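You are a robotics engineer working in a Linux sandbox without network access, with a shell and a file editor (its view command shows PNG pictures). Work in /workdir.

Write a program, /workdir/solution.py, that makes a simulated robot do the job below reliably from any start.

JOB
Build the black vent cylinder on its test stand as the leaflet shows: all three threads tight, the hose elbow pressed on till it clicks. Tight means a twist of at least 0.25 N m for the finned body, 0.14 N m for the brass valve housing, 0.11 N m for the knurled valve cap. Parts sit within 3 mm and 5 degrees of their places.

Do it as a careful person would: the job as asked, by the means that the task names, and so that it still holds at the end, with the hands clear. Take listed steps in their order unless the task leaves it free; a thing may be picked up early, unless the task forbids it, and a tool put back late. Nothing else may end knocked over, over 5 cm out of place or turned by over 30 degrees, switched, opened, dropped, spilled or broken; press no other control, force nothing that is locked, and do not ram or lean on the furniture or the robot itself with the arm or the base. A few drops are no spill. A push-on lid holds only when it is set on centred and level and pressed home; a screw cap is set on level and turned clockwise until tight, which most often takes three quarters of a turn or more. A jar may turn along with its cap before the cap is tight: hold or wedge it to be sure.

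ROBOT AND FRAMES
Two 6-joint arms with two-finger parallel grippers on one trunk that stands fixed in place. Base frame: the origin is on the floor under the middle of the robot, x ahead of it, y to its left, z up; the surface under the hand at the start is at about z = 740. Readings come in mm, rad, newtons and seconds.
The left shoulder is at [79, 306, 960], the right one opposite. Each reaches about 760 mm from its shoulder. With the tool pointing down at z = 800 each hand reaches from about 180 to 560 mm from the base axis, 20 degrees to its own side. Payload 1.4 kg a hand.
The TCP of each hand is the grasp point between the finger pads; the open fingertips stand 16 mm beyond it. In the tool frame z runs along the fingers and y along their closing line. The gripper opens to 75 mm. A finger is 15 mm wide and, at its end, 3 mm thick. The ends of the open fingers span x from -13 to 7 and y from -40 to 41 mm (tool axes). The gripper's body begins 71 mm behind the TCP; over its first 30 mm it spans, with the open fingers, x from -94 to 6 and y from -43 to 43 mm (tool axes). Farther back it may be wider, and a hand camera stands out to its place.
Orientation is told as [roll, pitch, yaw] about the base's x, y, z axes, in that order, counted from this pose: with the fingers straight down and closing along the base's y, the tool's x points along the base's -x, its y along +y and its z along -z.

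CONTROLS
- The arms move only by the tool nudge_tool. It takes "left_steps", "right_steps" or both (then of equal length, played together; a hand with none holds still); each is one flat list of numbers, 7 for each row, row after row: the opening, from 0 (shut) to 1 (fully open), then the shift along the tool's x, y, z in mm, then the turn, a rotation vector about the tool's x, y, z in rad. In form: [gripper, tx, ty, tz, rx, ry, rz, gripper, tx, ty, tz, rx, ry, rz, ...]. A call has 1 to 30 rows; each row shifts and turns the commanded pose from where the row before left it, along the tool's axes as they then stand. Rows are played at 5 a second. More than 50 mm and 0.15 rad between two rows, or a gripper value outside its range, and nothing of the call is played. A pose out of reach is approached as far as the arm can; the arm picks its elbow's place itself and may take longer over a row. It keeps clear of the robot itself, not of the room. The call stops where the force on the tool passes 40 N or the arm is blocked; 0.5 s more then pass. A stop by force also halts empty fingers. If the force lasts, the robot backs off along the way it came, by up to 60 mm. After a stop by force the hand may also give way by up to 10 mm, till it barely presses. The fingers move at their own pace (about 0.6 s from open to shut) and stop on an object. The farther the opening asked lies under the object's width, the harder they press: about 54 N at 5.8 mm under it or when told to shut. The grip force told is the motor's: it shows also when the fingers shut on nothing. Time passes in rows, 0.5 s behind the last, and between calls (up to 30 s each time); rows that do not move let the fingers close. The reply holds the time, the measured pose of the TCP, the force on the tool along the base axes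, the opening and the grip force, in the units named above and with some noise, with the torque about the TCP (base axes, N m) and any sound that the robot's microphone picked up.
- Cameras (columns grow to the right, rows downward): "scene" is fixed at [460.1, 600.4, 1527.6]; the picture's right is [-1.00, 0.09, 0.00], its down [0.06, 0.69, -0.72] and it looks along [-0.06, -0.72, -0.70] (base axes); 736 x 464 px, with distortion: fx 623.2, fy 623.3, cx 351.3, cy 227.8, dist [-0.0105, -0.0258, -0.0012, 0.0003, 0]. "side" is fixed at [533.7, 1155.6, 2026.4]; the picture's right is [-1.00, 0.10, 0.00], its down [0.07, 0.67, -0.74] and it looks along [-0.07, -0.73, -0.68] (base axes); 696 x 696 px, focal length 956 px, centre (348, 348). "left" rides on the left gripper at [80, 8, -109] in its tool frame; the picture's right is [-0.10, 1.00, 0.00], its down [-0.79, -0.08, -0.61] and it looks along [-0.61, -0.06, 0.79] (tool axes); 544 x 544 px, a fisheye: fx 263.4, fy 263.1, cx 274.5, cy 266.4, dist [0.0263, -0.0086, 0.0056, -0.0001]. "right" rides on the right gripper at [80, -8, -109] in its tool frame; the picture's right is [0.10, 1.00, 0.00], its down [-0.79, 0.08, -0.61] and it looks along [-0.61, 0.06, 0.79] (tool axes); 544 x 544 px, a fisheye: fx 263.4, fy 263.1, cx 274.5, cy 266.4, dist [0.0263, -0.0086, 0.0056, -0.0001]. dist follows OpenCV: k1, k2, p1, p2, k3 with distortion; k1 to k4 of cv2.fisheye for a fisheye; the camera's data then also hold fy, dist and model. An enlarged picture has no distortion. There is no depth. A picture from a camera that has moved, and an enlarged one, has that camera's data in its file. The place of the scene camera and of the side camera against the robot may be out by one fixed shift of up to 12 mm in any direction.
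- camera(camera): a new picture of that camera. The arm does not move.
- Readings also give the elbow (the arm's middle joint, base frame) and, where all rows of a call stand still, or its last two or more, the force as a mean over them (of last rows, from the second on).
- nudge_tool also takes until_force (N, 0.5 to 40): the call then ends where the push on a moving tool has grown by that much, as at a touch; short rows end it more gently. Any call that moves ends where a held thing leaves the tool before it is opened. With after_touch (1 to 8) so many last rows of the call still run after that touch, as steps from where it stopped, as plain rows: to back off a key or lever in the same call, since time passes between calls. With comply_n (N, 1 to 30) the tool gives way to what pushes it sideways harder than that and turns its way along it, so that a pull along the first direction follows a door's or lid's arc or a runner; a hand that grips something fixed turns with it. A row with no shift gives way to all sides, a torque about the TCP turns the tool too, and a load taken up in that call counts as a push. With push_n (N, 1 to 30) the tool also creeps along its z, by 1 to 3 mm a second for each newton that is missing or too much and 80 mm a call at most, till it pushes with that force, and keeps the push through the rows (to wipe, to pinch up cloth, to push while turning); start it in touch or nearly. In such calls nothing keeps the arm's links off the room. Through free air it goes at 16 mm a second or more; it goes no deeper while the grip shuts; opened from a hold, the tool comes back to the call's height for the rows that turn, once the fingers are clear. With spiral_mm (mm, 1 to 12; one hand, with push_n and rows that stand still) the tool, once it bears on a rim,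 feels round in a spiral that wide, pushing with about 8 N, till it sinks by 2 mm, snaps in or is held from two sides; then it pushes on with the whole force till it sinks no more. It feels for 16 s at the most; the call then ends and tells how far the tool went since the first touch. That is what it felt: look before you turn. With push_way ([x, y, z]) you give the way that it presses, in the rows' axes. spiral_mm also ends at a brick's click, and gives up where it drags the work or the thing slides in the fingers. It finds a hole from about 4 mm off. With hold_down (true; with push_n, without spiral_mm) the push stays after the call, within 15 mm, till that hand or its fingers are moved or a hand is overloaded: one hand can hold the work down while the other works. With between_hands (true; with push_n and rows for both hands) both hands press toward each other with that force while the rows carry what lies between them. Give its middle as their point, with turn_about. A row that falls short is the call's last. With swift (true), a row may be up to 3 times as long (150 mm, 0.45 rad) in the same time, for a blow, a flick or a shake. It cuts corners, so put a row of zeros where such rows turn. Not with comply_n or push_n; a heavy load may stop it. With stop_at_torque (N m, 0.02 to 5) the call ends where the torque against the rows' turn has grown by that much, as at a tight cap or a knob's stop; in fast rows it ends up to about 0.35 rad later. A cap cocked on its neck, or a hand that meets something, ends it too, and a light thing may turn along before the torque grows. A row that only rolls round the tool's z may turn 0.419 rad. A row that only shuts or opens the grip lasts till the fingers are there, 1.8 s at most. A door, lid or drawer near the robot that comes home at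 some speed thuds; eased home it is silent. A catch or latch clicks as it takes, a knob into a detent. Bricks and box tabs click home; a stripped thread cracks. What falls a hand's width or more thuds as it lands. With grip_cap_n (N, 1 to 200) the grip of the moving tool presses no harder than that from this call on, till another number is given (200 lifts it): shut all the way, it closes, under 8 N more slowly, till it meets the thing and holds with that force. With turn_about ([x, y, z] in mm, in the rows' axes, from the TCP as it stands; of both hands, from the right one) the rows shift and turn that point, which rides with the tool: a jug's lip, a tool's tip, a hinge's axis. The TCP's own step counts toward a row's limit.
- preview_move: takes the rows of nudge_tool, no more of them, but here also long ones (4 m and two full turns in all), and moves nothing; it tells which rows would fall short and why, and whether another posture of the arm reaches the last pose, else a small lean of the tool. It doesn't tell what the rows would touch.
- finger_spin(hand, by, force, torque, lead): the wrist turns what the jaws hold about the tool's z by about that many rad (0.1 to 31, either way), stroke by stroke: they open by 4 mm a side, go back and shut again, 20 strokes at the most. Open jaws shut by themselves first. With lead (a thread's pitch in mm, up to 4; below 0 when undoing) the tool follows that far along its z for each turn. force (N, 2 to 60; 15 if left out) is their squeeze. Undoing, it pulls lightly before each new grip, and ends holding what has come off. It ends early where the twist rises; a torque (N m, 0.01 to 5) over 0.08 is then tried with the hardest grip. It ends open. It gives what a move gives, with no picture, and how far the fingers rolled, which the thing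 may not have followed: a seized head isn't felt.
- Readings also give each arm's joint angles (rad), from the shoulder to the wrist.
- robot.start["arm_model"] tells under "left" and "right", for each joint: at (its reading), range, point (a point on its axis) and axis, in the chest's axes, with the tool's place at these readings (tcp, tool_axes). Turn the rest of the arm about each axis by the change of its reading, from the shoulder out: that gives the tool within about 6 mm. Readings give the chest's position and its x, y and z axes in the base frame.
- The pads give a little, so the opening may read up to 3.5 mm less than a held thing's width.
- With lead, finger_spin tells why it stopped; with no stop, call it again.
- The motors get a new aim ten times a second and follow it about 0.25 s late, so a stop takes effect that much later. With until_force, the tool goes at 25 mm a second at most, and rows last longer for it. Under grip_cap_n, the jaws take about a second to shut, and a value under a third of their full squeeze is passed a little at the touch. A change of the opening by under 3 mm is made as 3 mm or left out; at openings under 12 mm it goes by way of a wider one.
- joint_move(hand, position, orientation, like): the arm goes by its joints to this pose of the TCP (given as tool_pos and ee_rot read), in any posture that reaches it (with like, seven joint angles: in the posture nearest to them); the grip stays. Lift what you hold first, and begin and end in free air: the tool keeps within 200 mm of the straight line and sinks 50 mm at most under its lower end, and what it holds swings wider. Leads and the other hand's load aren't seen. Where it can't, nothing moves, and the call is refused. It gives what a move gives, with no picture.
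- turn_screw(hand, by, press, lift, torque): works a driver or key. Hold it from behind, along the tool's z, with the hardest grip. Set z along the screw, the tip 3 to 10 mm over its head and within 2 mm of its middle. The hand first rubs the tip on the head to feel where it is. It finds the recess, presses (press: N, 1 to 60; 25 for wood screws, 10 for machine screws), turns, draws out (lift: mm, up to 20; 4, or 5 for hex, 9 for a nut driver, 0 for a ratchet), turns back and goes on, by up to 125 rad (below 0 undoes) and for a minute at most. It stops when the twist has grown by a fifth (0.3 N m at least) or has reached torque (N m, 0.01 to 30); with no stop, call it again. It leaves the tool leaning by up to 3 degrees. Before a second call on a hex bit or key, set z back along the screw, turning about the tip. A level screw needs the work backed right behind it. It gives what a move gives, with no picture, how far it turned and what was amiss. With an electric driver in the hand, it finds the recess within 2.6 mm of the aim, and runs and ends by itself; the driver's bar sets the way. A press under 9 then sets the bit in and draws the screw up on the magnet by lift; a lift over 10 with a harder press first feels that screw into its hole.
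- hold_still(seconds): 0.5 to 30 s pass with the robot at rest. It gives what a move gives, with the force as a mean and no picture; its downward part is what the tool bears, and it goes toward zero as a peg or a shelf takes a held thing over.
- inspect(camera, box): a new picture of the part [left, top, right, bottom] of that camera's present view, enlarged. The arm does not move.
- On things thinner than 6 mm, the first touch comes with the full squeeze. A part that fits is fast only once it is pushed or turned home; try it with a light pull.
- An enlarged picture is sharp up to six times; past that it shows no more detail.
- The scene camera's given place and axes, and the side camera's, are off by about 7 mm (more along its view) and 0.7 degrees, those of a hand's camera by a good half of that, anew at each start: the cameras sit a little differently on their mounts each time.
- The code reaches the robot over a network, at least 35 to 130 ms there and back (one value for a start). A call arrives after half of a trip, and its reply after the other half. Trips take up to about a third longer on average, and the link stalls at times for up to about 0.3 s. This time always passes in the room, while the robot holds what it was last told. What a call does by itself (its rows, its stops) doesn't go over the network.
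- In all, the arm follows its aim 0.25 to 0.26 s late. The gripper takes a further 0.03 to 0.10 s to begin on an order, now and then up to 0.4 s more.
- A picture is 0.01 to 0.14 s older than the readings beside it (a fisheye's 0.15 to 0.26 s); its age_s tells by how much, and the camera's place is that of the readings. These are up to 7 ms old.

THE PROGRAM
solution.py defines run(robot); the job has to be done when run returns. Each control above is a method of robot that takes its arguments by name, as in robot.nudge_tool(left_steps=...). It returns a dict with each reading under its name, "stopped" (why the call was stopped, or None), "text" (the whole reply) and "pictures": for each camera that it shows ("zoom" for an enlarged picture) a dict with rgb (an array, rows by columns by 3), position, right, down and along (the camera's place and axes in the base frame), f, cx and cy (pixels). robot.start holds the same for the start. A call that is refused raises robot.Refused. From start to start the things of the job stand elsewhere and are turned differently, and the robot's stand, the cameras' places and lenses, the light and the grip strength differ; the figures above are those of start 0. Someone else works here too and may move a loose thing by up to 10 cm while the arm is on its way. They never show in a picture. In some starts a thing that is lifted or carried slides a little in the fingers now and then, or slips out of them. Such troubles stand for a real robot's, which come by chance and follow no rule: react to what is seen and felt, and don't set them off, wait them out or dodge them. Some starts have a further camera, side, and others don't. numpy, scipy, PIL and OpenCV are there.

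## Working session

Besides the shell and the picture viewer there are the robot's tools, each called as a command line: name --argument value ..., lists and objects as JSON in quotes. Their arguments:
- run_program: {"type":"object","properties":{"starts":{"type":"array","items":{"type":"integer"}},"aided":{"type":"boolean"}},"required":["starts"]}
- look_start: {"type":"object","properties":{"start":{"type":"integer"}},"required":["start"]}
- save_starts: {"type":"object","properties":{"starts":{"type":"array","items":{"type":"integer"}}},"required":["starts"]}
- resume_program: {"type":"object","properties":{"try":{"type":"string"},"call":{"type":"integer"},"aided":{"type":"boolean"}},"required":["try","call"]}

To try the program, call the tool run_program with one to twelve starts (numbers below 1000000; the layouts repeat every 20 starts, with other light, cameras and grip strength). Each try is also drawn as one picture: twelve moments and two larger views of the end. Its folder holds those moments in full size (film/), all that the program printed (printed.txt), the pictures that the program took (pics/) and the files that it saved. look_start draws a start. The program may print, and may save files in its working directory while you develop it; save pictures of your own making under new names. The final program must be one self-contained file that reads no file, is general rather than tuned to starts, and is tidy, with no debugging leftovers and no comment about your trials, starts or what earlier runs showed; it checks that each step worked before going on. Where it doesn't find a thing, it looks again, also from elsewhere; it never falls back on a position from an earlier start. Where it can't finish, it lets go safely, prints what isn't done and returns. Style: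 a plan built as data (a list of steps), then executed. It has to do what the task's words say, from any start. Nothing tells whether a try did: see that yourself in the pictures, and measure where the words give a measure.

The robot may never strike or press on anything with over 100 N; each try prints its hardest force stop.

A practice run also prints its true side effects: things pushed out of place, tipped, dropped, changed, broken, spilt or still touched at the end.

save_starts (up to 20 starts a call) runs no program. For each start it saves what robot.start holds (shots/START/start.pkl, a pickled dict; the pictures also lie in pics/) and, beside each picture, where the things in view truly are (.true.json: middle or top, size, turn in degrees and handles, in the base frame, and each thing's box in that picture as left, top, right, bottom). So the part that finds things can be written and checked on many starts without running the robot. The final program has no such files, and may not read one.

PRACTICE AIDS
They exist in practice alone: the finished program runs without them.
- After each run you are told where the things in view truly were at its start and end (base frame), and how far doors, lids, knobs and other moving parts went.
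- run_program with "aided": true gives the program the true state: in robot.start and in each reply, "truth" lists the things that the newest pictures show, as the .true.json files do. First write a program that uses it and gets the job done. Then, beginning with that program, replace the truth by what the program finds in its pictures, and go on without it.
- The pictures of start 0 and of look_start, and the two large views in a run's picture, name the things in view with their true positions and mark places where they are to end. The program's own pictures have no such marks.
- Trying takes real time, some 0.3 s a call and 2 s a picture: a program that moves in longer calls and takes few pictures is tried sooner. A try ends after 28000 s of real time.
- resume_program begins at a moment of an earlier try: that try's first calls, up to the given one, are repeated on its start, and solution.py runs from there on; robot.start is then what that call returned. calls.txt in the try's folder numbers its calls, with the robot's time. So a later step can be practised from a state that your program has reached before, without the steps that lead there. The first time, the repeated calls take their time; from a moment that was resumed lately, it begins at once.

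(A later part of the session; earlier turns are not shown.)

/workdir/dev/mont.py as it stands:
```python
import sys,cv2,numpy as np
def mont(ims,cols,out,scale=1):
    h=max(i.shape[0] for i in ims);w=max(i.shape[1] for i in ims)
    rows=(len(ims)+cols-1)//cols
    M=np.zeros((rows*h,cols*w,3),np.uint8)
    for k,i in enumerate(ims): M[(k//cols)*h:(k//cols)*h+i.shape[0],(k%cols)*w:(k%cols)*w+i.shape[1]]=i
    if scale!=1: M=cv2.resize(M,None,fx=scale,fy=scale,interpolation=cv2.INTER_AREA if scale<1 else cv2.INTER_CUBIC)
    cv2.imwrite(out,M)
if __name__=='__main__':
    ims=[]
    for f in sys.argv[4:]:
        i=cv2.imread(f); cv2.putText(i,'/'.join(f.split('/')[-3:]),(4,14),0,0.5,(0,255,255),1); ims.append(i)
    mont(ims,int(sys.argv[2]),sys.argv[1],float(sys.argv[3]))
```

View /workdir/tmp/a.png

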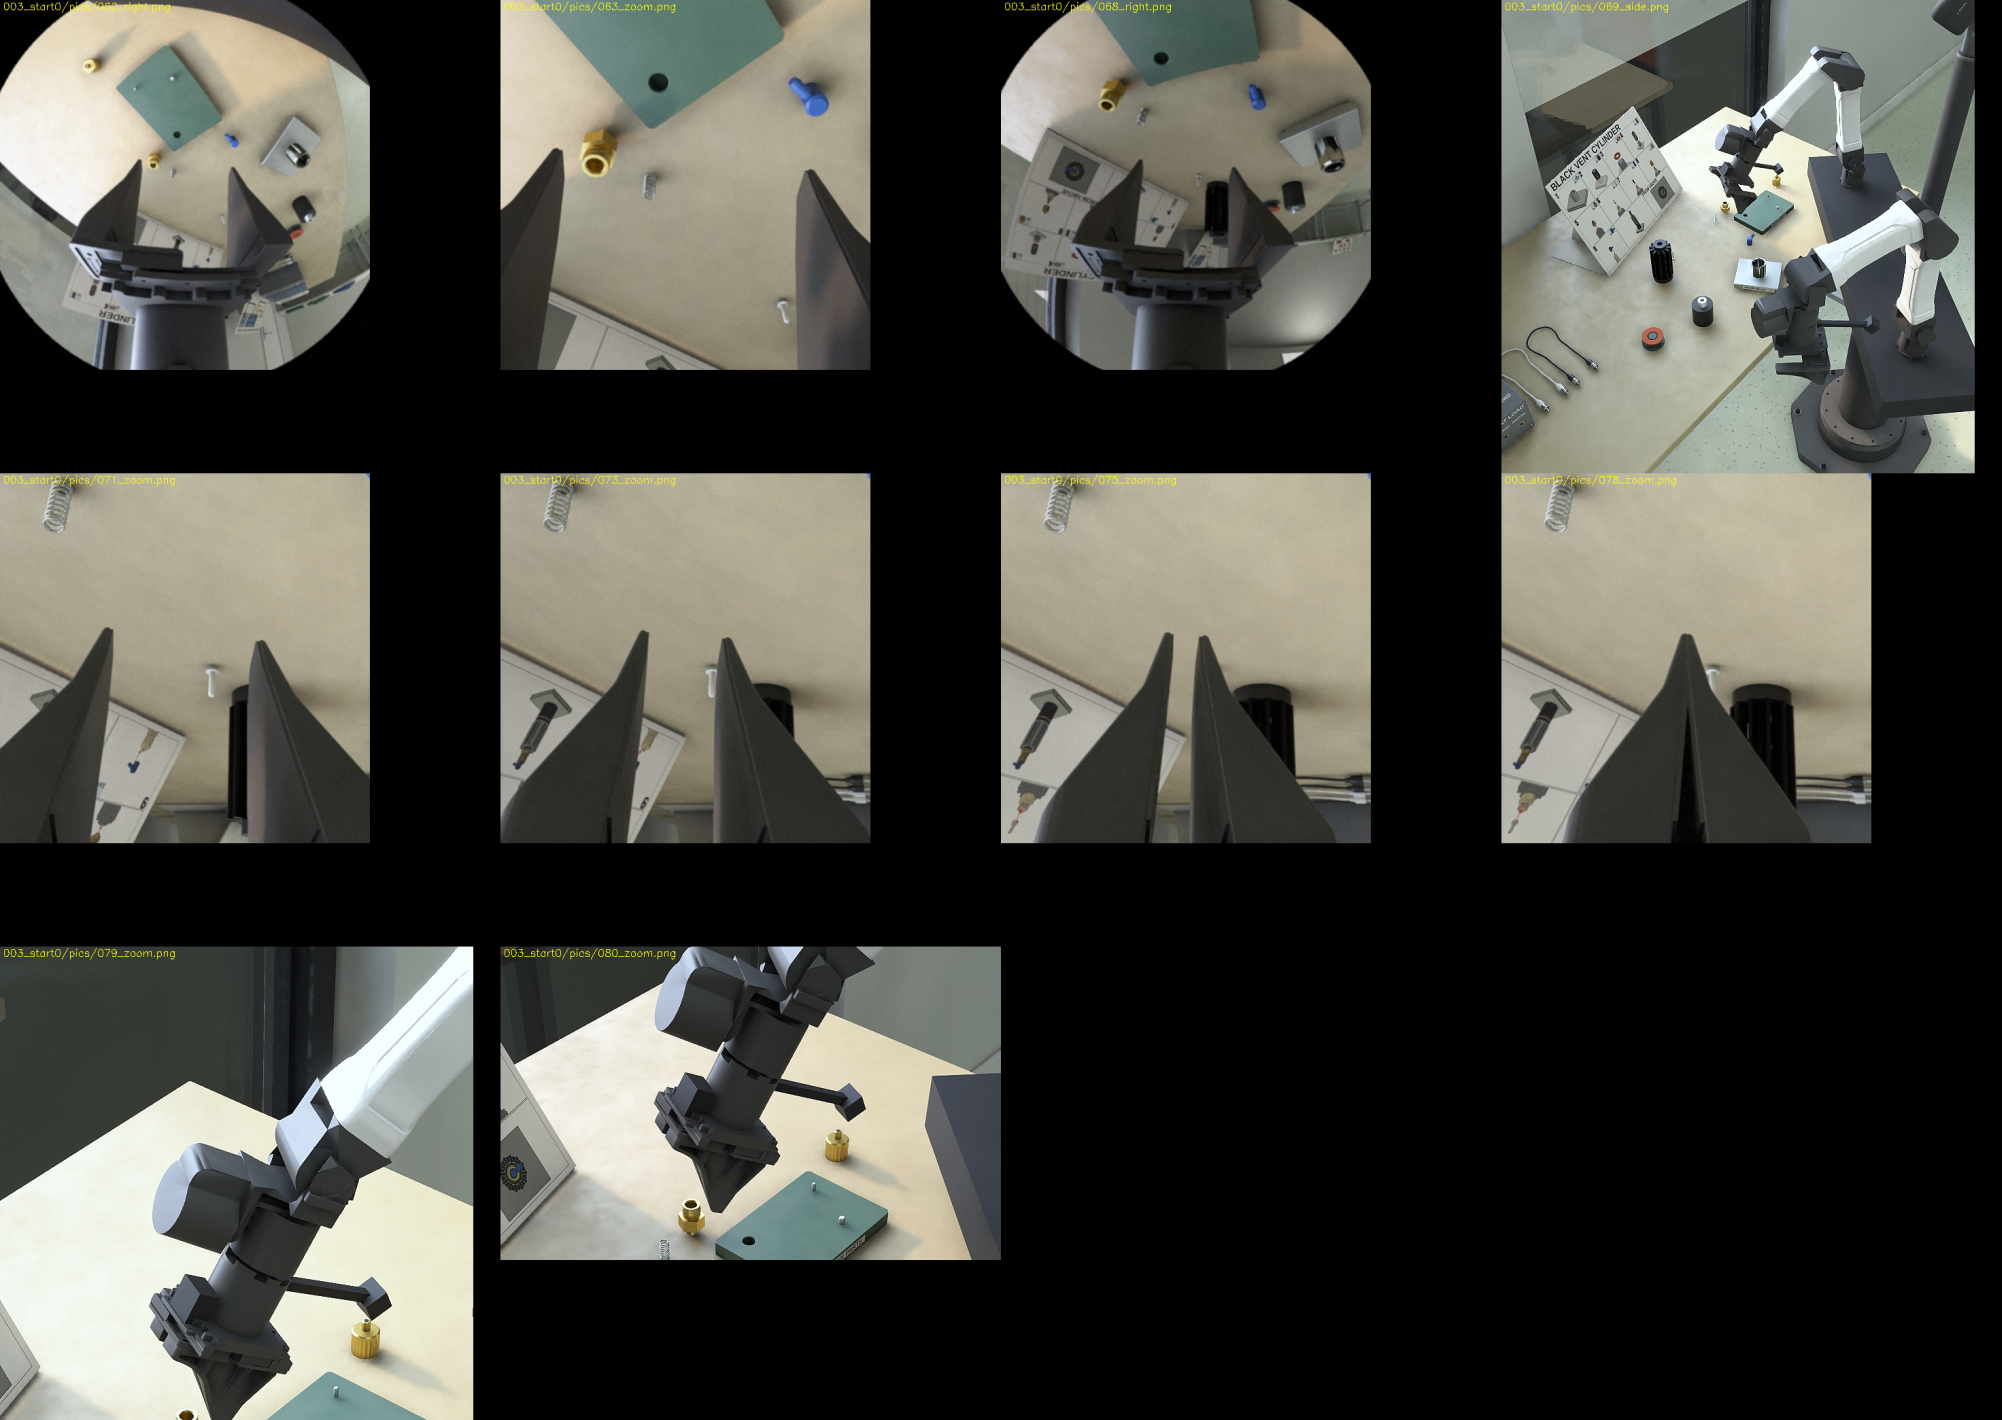

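```bash
cd /workdir; cat > dev/kin.py <<'E'
import numpy as np
from scipy.spatial.transform import Rotation as Rot
UP = np.array([0., 0., 1.])
def rot(v): return Rot.from_rotvec(v).as_matrix()
def rotvec(R): return Rot.from_matrix(R).as_rotvec()
def pose(R=np.eye(3), p=(0, 0, 0)):
    T = np.eye(4); T[:3, :3] = R; T[:3, 3] = p; return T
def inv(T): return pose(T[:3, :3].T, -T[:3, :3].T @ T[:3, 3])
DOWN = np.diag([-1., 1., -1.])
def tool_rot(yaw, lean=0.): return rot([0, 0, yaw]) @ rot([0, -lean, 0]) @ DOWN
def read_pose(r, h): return pose(Rot.from_euler('xyz', r[h + '_ee_rot']).as_matrix() @ DOWN, r[h + '_tool_pos'])
class Chain:
    def __init__(s, start, hand):
        m = start['arm_model'][hand]
        s.use = [i for i, a in enumerate(m['axis']) if np.linalg.norm(a) > .5]
        A = np.array(start['chest axes']).T; c = np.array(start['chest position'])
        s.at = np.array(m['at'])[s.use]; s.range = np.array(m['range'])[s.use]
        s.point = np.array(m['point'])[s.use] @ A.T + c
        s.axis = np.array(m['axis'])[s.use] @ A.T; s.axis /= np.linalg.norm(s.axis, axis=1)[:, None]
        s.tool = pose(Rot.from_matrix(A @ np.array(m['tool_axes']).T).as_matrix(), A @ m['tcp'] + c)
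    def fk(s, q, full=False):
        T = np.eye(4); P = []; A = []
        Rs = Rot.from_rotvec(s.axis * (q - s.at)[:, None]).as_matrix()
        for R, p, a in zip(Rs, s.point, s.axis):
            P.append(T[:3, :3] @ p + T[:3, 3]); A.append(T[:3, :3] @ a)
            T = T @ pose(R, p - R @ p)
        T = T @ s.tool
        return (T, np.array(P), np.array(A)) if full else T
E
python3 - <<'E'
import sys,pickle;sys.path.insert(0,'dev')
from kin import *
np.set_printoptions(precision=4,suppress=True,linewidth=150)
for s in (0,1,5):
  d=pickle.load(open(f'shots/{s}/start.pkl','rb'))
  d['chest position']=[0,0,960]
  for h in ('left','right'):
    c=Chain(d,h)
    T,P,A=c.fk(np.array([0,0,np.pi/2,0,np.pi/2,0]),True)
    print(s,h,T[:3,3],T[:3,:3].ravel())
    if s==0: print(np.c_[P,A])
d=pickle.load(open(f'shots/0/start.pkl','rb'));c=Chain(d,'right')
T=c.fk(np.array([0.122, 0.143, 2.246, 0.255, 1.492, -0.148]));print(T[:3,3],Rot.from_matrix(T[:3,:3]@DOWN).as_euler('xyz'))
E
```

```text
0 left [ 565.3321  299.9593 1240.0121] [-0.0001 -0.      1.      0.0001  1.      0.     -1.      0.0001 -0.0001]
[[  60.      300.      919.1       0.        0.       -1.    ]
 [  80.0172  299.9456  960.        0.        1.        0.    ]
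 [  79.9596  299.9449 1224.0281    0.        1.       -0.    ]
 [ 324.9956  299.9429 1284.0255    0.        1.       -0.    ]
 [ 399.0339  299.9613 1323.4804    0.0001   -0.        1.    ]
 [ 434.2986  300.0109 1284.0392   -1.       -0.        0.0002]]
0 right [ 565.2635 -300.0165 1240.0082] [-0.0001  0.      1.      0.      1.     -0.     -1.      0.     -0.0001]
[[  60.     -300.      919.1       0.        0.        1.    ]
 [  80.004  -300.0189  960.        0.        1.        0.    ]
 [  80.0155 -299.984  1223.9511    0.        1.        0.    ]
 [ 324.98   -299.953  1283.9673    0.        1.        0.    ]
 [ 398.991  -299.9857 1323.4681   -0.0002    0.       -1.    ]
 [ 434.2806 -300.0236 1283.963     1.       -0.       -0.0001]]
1 left [ 565.354   300.05   1239.9415] [-0.0001 -0.      1.      0.      1.      0.     -1.      0.     -0.0001]
1 right [ 565.228  -299.9963 1239.9973] [ 0. -0.  1. -0.  1.  0. -1. -0.  0.]
5 left [ 565.4449  299.8105 1239.9474] [ 0.      0.0004  1.     -0.      1.     -0.0004 -1.     -0.      0.    ]
5 right [ 565.1034 -300.2702 1239.9777] [ 0.0001  0.0004  1.      0.      1.     -0.0004 -1.      0.      0.0001]
[ 401.8885 -251.5999  851.5785] [-0.0022 -0.5032  0.2905]
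```

```bash
cd /workdir; cat > dev/kin.py <<'E'
import numpy as np
from scipy.spatial.transform import Rotation as Rot
UP = np.array([0., 0., 1.])
def rot(v): return Rot.from_rotvec(v).as_matrix()
def rotvec(R): return Rot.from_matrix(R).as_rotvec()
def pose(R=np.eye(3), p=(0, 0, 0)):
    T = np.eye(4); T[:3, :3] = R; T[:3, 3] = p; return T
def inv(T): return pose(T[:3, :3].T, -T[:3, :3].T @ T[:3, 3])
DOWN = np.diag([-1., 1., -1.])
def tool_rot(yaw, lean=0.): return rot([0, 0, yaw]) @ rot([0, -lean, 0]) @ DOWN
def read_pose(r, h): return pose(Rot.from_euler('xyz', r[h + '_ee_rot']).as_matrix() @ DOWN, r[h + '_tool_pos'])
SIDE={'left':1,'right':-1}
LINKS=np.array([[20,0,0],[0,0,264],[-60,0,245],[0,0,74],[0,0,0],[44,0,166.3]])
AXES=np.array([[0,0,1],[0,1,0],[0,1,0],[0,1,0],[1,0,0],[0,0,1]],float)
LIM=np.array([[-2.5,2.5],[-1.536,2.059],[0.24,3.054],[-1.536,1.536],[-1.536,1.536],[-2.059,2.059]])
def base(h): return np.array([60.,300*SIDE[h],960])
def read_q(r,h):
    j=r[h+'_joint angles'];s=-SIDE[h]
    return np.array([s*j[0],j[1],j[3],j[4],s*(j[5]-np.pi/2),s*j[6]])
def fk(h,q,full=False):
    R=np.eye(3);p=base(h);P=[];A=[]
    for Rj,a,l in zip(rot(AXES*np.asarray(q)[:,None]),AXES,LINKS):
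        P.append(p);A.append(R@a);R=R@Rj;p=p+R@l
    return (pose(R,p),np.array(P),np.array(A)) if full else pose(R,p)
def ik(h,T):
    R=T[:3,:3];w=T[:3,3]-R@LINKS[5]-base(h)
    a=np.arctan2(w[1],w[0]);L=rot([0,0,-a])@R
    pitch=np.arctan2(L[0,2],L[2,2])%(2*np.pi);b=-np.arcsin(L[1,2]);r=np.arctan2(L[1,0],L[1,1])
    x=np.hypot(w[0],w[1])-20-74*np.sin(pitch);z=w[2]-74*np.cos(pitch)
    l1,l2=264,np.hypot(245,60)
    c=(x*x+z*z-l1*l1-l2*l2)/(2*l1*l2)
    if abs(c)>1: return None
    e=np.arccos(c);s=np.arctan2(x,z)-np.arctan2(l2*np.sin(e),l1+l2*c);e+=np.arctan2(60,245)
    q=np.array([a,s,e,pitch-s-e,b,r])
    return q if np.all(q>=LIM[:,0]) and np.all(q<=LIM[:,1]) else None
def radial(h,p): return np.arctan2(p[1]-base(h)[1],p[0]-60)
class Arm:
    def __init__(s,robot,h):
        s.robot=robot;s.h=h;s.r=robot.start;s.cmd=read_pose(s.r,h);s.g=s.r[h+'_width']/75
    @property
    def T(s): return read_pose(s.r,s.h)
    def show(s,tag):
        r=s.r;h=s.h
        print(tag,'t=%.1f'%r['clock'],r['stopped'],r[h+'_tool_pos'],r[h+'_ee_rot'],'F',r.get(h+'_mean force',r[h+'_ft_force']),r[h+'_moment'],r[h+'_width'],r[h+'_grip_force'],[l for l in r['text'].split('\n') if not l.startswith(('left_','right_','chest','clock','right joints','left joints'))])
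    def play(s,Ts,**kw):
        rows=[]
        for T in Ts:
            d=inv(s.cmd)@T;rows+=[float(s.g),*map(float,d[:3,3]),*map(float,rotvec(d[:3,:3]))];s.cmd=T
        for i in range(0,len(rows),210):
            s.r=s.robot.nudge_tool(**{s.h+'_steps':rows[i:i+210]},**kw)
        return s.r
    def line(s,T,step=25,still=0,**kw):
        v=rotvec(T[:3,:3]@s.cmd[:3,:3].T);d=T[:3,3]-s.cmd[:3,3]
        n=int(max(np.linalg.norm(d)/step,np.linalg.norm(v)/.12))+1
        return s.play([pose(rot(v*k/n)@s.cmd[:3,:3],s.cmd[:3,3]+d*k/n) for k in range(1,n+1)]+[T]*still,**kw)
    def jm(s,T):
        s.r=s.robot.joint_move(hand=s.h,position=list(map(float,T[:3,3])),orientation=list(map(float,Rot.from_matrix(T[:3,:3]@DOWN).as_euler('xyz'))));s.cmd=T
        return s.r
    def grip(s,w,n=3,**kw):
        s.g=w/75;return s.play([s.cmd]*n,**kw)
E
python3 - <<'E'
import sys,pickle;sys.path.insert(0,'dev')
from kin import *
np.set_printoptions(precision=4,suppress=True,linewidth=150)
d=pickle.load(open(f'shots/0/start.pkl','rb'))
for h in SIDE:
    q=read_q(d,h);print(q,ik(h,read_pose(d,h)),(inv(fk(h,q))@read_pose(d,h))[:3,3])
q=np.array([0.122, 0.143, 2.246, 0.255, 1.492-np.pi/2, -0.148]);T=fk('right',q);print(T[:3,3],Rot.from_matrix(T[:3,:3]@DOWN).as_euler('xyz'),ik('right',T))
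print('reach by lean and z')
for z in (760,800,850,900,950,980,1010,1040):
    print(z,[ (lambda L:(min(L),max(L)) if L else None)([r for r in range(100,800,5) if ik('right',pose(tool_rot(0,np.radians(l)),[60+r,-300,z])) is not None]) for l in (0,15,30,45,60,75,90)])
E
cat > solution.py <<'E'
import sys,pickle;sys.path.insert(0,'/workdir/dev')
from kin import *
def run(robot):
    tr={t['name'].split()[-1]:t for t in robot.start['truth']}
    log=[]
    def proj(c,p):
        d=np.array(p)-c['position'];z=d@c['along'];return c['cx']+c['f']*d@c['right']/z,c['cy']+c['f']*d@c['down']/z,c['f']/z
    rng=np.random.default_rng(1)
    st=np.array(tr['stand']['centre'])
    arms={h:Arm(robot,h) for h in SIDE}
    for h,A in arms.items():
        home=A.cmd
        n=0
        while n<24:
            p=np.array([rng.uniform(280,560),st[1]+rng.uniform(-120,120)+SIDE[h]*40,rng.uniform(920,1020)])
            o=arms['left' if h=='right' else 'right'].cmd[:3,3]
            if np.linalg.norm((p-o)[:2])<200: continue
            lean=rng.uniform(0,.9)
            T=pose(tool_rot(radial(h,p)+rng.uniform(-.8,.8),lean),p)
            if ik(h,T) is None: continue
            try: A.jm(T)
            except robot.Refused as e: print(e);continue
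            r=A.play([T]*2)
            pic=robot.camera(camera=h)['pictures'][h]
            log.append((h,T,{k:v for k,v in r.items() if k!='pictures'},pic));n+=1
        A.jm(home)
    zs=[]
    for cam in ('scene','side'):
        c=robot.start['pictures'][cam]
        for k in ('stand','sleeve','washer','body','housing','poppet','spring','cap','elbow','board'):
            u,v,s=proj(c,tr[k]['centre']);b=max(np.linalg.norm(tr[k]['size'])*s*.6,c['rgb'].shape[0]/12)
            try: zs.append((cam,k,robot.inspect(camera=cam,box=[u-b,v-b,u+b,v+b])['pictures']['zoom']))
            except robot.Refused as e: print(e)
    pickle.dump((robot.start,log,zs),open('cal.pkl','wb'))
E
```

```text
[ 0.323   0.108   1.782   1.253  -0.0122  0.321 ] [ 0.3218  0.1072  1.782   1.2537 -0.012   0.3198] [ 0.0379 -0.4208 -0.2163]
[ 0.021   0.14    1.606   1.395  -0.0048  0.021 ] [ 0.021   0.1402  1.605   1.3943 -0.005   0.021 ] [-0.3952  0.0212 -0.1265]
[ 401.9654 -251.4003  851.5598] [-0.0023 -0.5033  0.2906] [ 0.122   0.143   2.246   0.255  -0.0788 -0.148 ]
reach by lean and z
760 [(100, 490), (115, 550), (185, 615), (245, 675), (315, 720), (460, 745), (580, 750)]
800 [(100, 485), (100, 545), (155, 610), (235, 670), (295, 720), (420, 750), (565, 760)]
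850 [(100, 470), (100, 535), (100, 600), (135, 665), (280, 720), (340, 755), (525, 770)]
900 [(100, 450), (100, 520), (100, 585), (115, 655), (180, 710), (315, 755), (465, 775)]
950 [(100, 415), (100, 500), (100, 565), (100, 635), (155, 700), (215, 745), (340, 775)]
980 [(100, 380), (100, 480), (100, 550), (100, 625), (130, 690), (205, 740), (320, 770)]
1010 [(115, 335), (100, 455), (100, 535), (100, 605), (125, 675), (185, 730), (235, 765)]
1040 [None, (105, 425), (100, 510), (100, 590), (125, 660), (160, 720), (225, 760)]
```

run_program --starts '[0,7,9]' --aided true

```text
start 0: the program ran to its end; ended at 121 s after 166 calls; force stops 0; side effects: none; picture: runs/004_start0/film.png
truly, at the start (base frame, mm): vent test stand middle [360.0, -54.0, 770.0], turned 165.0 degrees; vent sleeve middle [518.0, 75.0, 776.0], turned 121.0 degrees; sealing washer middle [644.0, 138.0, 764.0], turned 157.0 degrees; valve poppet middle [588.0, -150.0, 753.0], turned -18.0 degrees; valve spring middle [457.0, -296.0, 751.0], turned -20.0 degrees; finned body middle [617.0, -85.0, 801.0], turned 22.0 degrees; brass valve housing middle [427.0, -336.0, 759.0], turned -100.0 degrees; knurled valve cap middle [254.0, -459.0, 757.0], turned 27.0 degrees; hose elbow middle [365.0, -198.0, 751.0], turned -123.0 degrees; valve parts board middle [311.0, -318.0, 753.0], turned -135.0 degrees; vent leaflet middle [739.0, -323.0, 873.0], turned -120.0 degrees
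truly, at the end (base frame, mm): vent test stand middle [360.0, -54.0, 770.0], turned 165.0 degrees; vent sleeve middle [518.0, 75.0, 776.0], turned 121.0 degrees; sealing washer middle [644.0, 138.0, 764.0], turned 157.0 degrees; valve poppet middle [588.0, -150.0, 753.0], turned -18.0 degrees; valve spring middle [457.0, -296.0, 751.0], turned -20.0 degrees; finned body middle [617.0, -85.0, 801.0], turned 22.0 degrees; brass valve housing middle [427.0, -336.0, 759.0], turned -100.0 degrees; knurled valve cap middle [254.0, -459.0, 757.0], turned 27.0 degrees; hose elbow middle [365.0, -198.0, 751.0], turned -123.0 degrees; valve parts board middle [311.0, -318.0, 753.0], turned -135.0 degrees; vent leaflet middle [739.0, -323.0, 873.0], turned -120.0 degrees

start 7: the program ran to its end; ended at 113 s after 166 calls; force stops 0; side effects: none; picture: runs/004_start7/film.png
truly, at the start (base frame, mm): vent test stand middle [344.0, 128.0, 770.0], turned -169.0 degrees; vent sleeve middle [301.0, 334.0, 776.0], turned -4.0 degrees; sealing washer middle [511.0, 436.0, 764.0], turned 178.0 degrees; valve poppet middle [562.0, 93.0, 753.0], turned 1.0 degrees; valve spring middle [528.0, -76.0, 751.0], turned -49.0 degrees; finned body middle [439.0, 256.0, 801.0], turned -79.0 degrees; brass valve housing middle [454.0, 149.0, 759.0], turned 175.0 degrees; knurled valve cap middle [560.0, -163.0, 757.0], turned -164.0 degrees; hose elbow middle [462.0, -227.0, 751.0], turned 165.0 degrees; washer rest middle [511.0, 436.0, 753.0], turned -92.0 degrees; valve parts board middle [445.0, -105.0, 753.0], turned -90.0 degrees; vent leaflet middle [729.0, 143.0, 873.0], turned -84.0 degrees
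truly, at the end (base frame, mm): vent test stand middle [344.0, 128.0, 770.0], turned -169.0 degrees; vent sleeve middle [301.0, 334.0, 776.0], turned -4.0 degrees; sealing washer middle [511.0, 436.0, 764.0], turned 178.0 degrees; valve poppet middle [562.0, 93.0, 753.0], turned 1.0 degrees; valve spring middle [528.0, -76.0, 751.0], turned -49.0 degrees; finned body middle [439.0, 256.0, 801.0], turned -79.0 degrees; brass valve housing middle [454.0, 149.0, 759.0], turned 175.0 degrees; knurled valve cap middle [560.0, -163.0, 757.0], turned -164.0 degrees; hose elbow middle [462.0, -227.0, 751.0], turned 165.0 degrees; washer rest middle [511.0, 436.0, 753.0], turned -92.0 degrees; valve parts board middle [445.0, -105.0, 753.0], turned -90.0 degrees; vent leaflet middle [729.0, 143.0, 873.0], turned -84.0 degrees

start 9: the program ran to its end; ended at 111 s after 166 calls; force stops 0; side effects: none; picture: runs/004_start9/film.png
truly, at the start (base frame, mm): vent test stand middle [481.0, 13.0, 770.0], turned -74.0 degrees; vent sleeve middle [261.0, 164.0, 776.0], turned -89.0 degrees; sealing washer middle [455.0, 336.0, 764.0], turned 156.0 degrees; valve poppet middle [570.0, 44.0, 753.0], turned -118.0 degrees; valve spring middle [351.0, 56.0, 751.0], turned 10.0 degrees; finned body middle [552.0, 349.0, 801.0], turned -131.0 degrees; brass valve housing middle [477.0, 147.0, 759.0], turned 113.0 degrees; knurled valve cap middle [343.0, -256.0, 757.0], turned -64.0 degrees; hose elbow middle [539.0, -285.0, 751.0], turned -108.0 degrees; valve parts board middle [445.0, -205.0, 753.0], turned -90.0 degrees; washer rest middle [455.0, 336.0, 753.0], turned -114.0 degrees
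truly, at the end (base frame, mm): vent test stand middle [481.0, 13.0, 770.0], turned -74.0 degrees; vent sleeve middle [261.0, 164.0, 776.0], turned -89.0 degrees; sealing washer middle [455.0, 336.0, 764.0], turned 156.0 degrees; valve poppet middle [570.0, 44.0, 753.0], turned -118.0 degrees; valve spring middle [351.0, 56.0, 751.0], turned 10.0 degrees; finned body middle [552.0, 349.0, 801.0], turned -131.0 degrees; brass valve housing middle [477.0, 147.0, 759.0], turned 113.0 degrees; knurled valve cap middle [343.0, -256.0, 757.0], turned -64.0 degrees; hose elbow middle [539.0, -285.0, 751.0], turned -108.0 degrees; valve parts board middle [445.0, -205.0, 753.0], turned -90.0 degrees; washer rest middle [455.0, 336.0, 753.0], turned -114.0 degrees
704.8070554103542 is not a number from 0 to 696
```

```bash
cd /workdir; cat > dev/rect.py <<'E'
import sys,pickle;sys.path.insert(0,'dev')
import numpy as np,cv2
from mont import mont
def rect(pic,foot,half,top,S):
    c=np.array(pic['position']);d=foot+[0,0,top/2]-c;d/=np.linalg.norm(d);r=np.cross(d,[0,0,1]);r/=np.linalg.norm(r);u=np.cross(r,d)
    n=int(2*half*S);g=(np.arange(n)-n/2+.5)/S
    P=foot+[0,0,top/2]+g[None,:,None]*r-g[:,None,None]*u-c
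    z=P@pic['along'];mx=pic['cx']-.5+pic['f']*(P@pic['right'])/z;my=pic['cy']-.5+pic['f']*(P@pic['down'])/z
    im=cv2.remap(pic['rgb'][...,::-1].copy(),mx.astype('f'),my.astype('f'),cv2.INTER_CUBIC)
    cv2.putText(im,'%.2f px/mm cos %.3f'%(S,u[2]),(4,14),0,.5,(0,0,255),1)
    return im
if __name__=='__main__':
    st,log,zs=pickle.load(open('runs/004_start9/cal.pkl','rb'))
    tr={t['name'].split()[-1]:t for t in st['truth']}
    ims=[]
    for cam,k,p in zs:
        if cam!='side' or k=='board':continue
        t=tr[k];half=np.linalg.norm(t['size'])*.5+10
        ims.append(rect(p,np.array([*t['centre'][:2],t['foot_top_z'][0]]),half,t['size'][2],250/half))
    mont(ims,3,'tmp/a.png')
E
python3 dev/rect.py; python3 dev/mont.py tmp/b.png 4 0.7 $(ls runs/004_start9/pics/*left.png | tail -4) $(ls runs/004_start9/pics/*right.png | tail -4)
```

```text
(no output)
```

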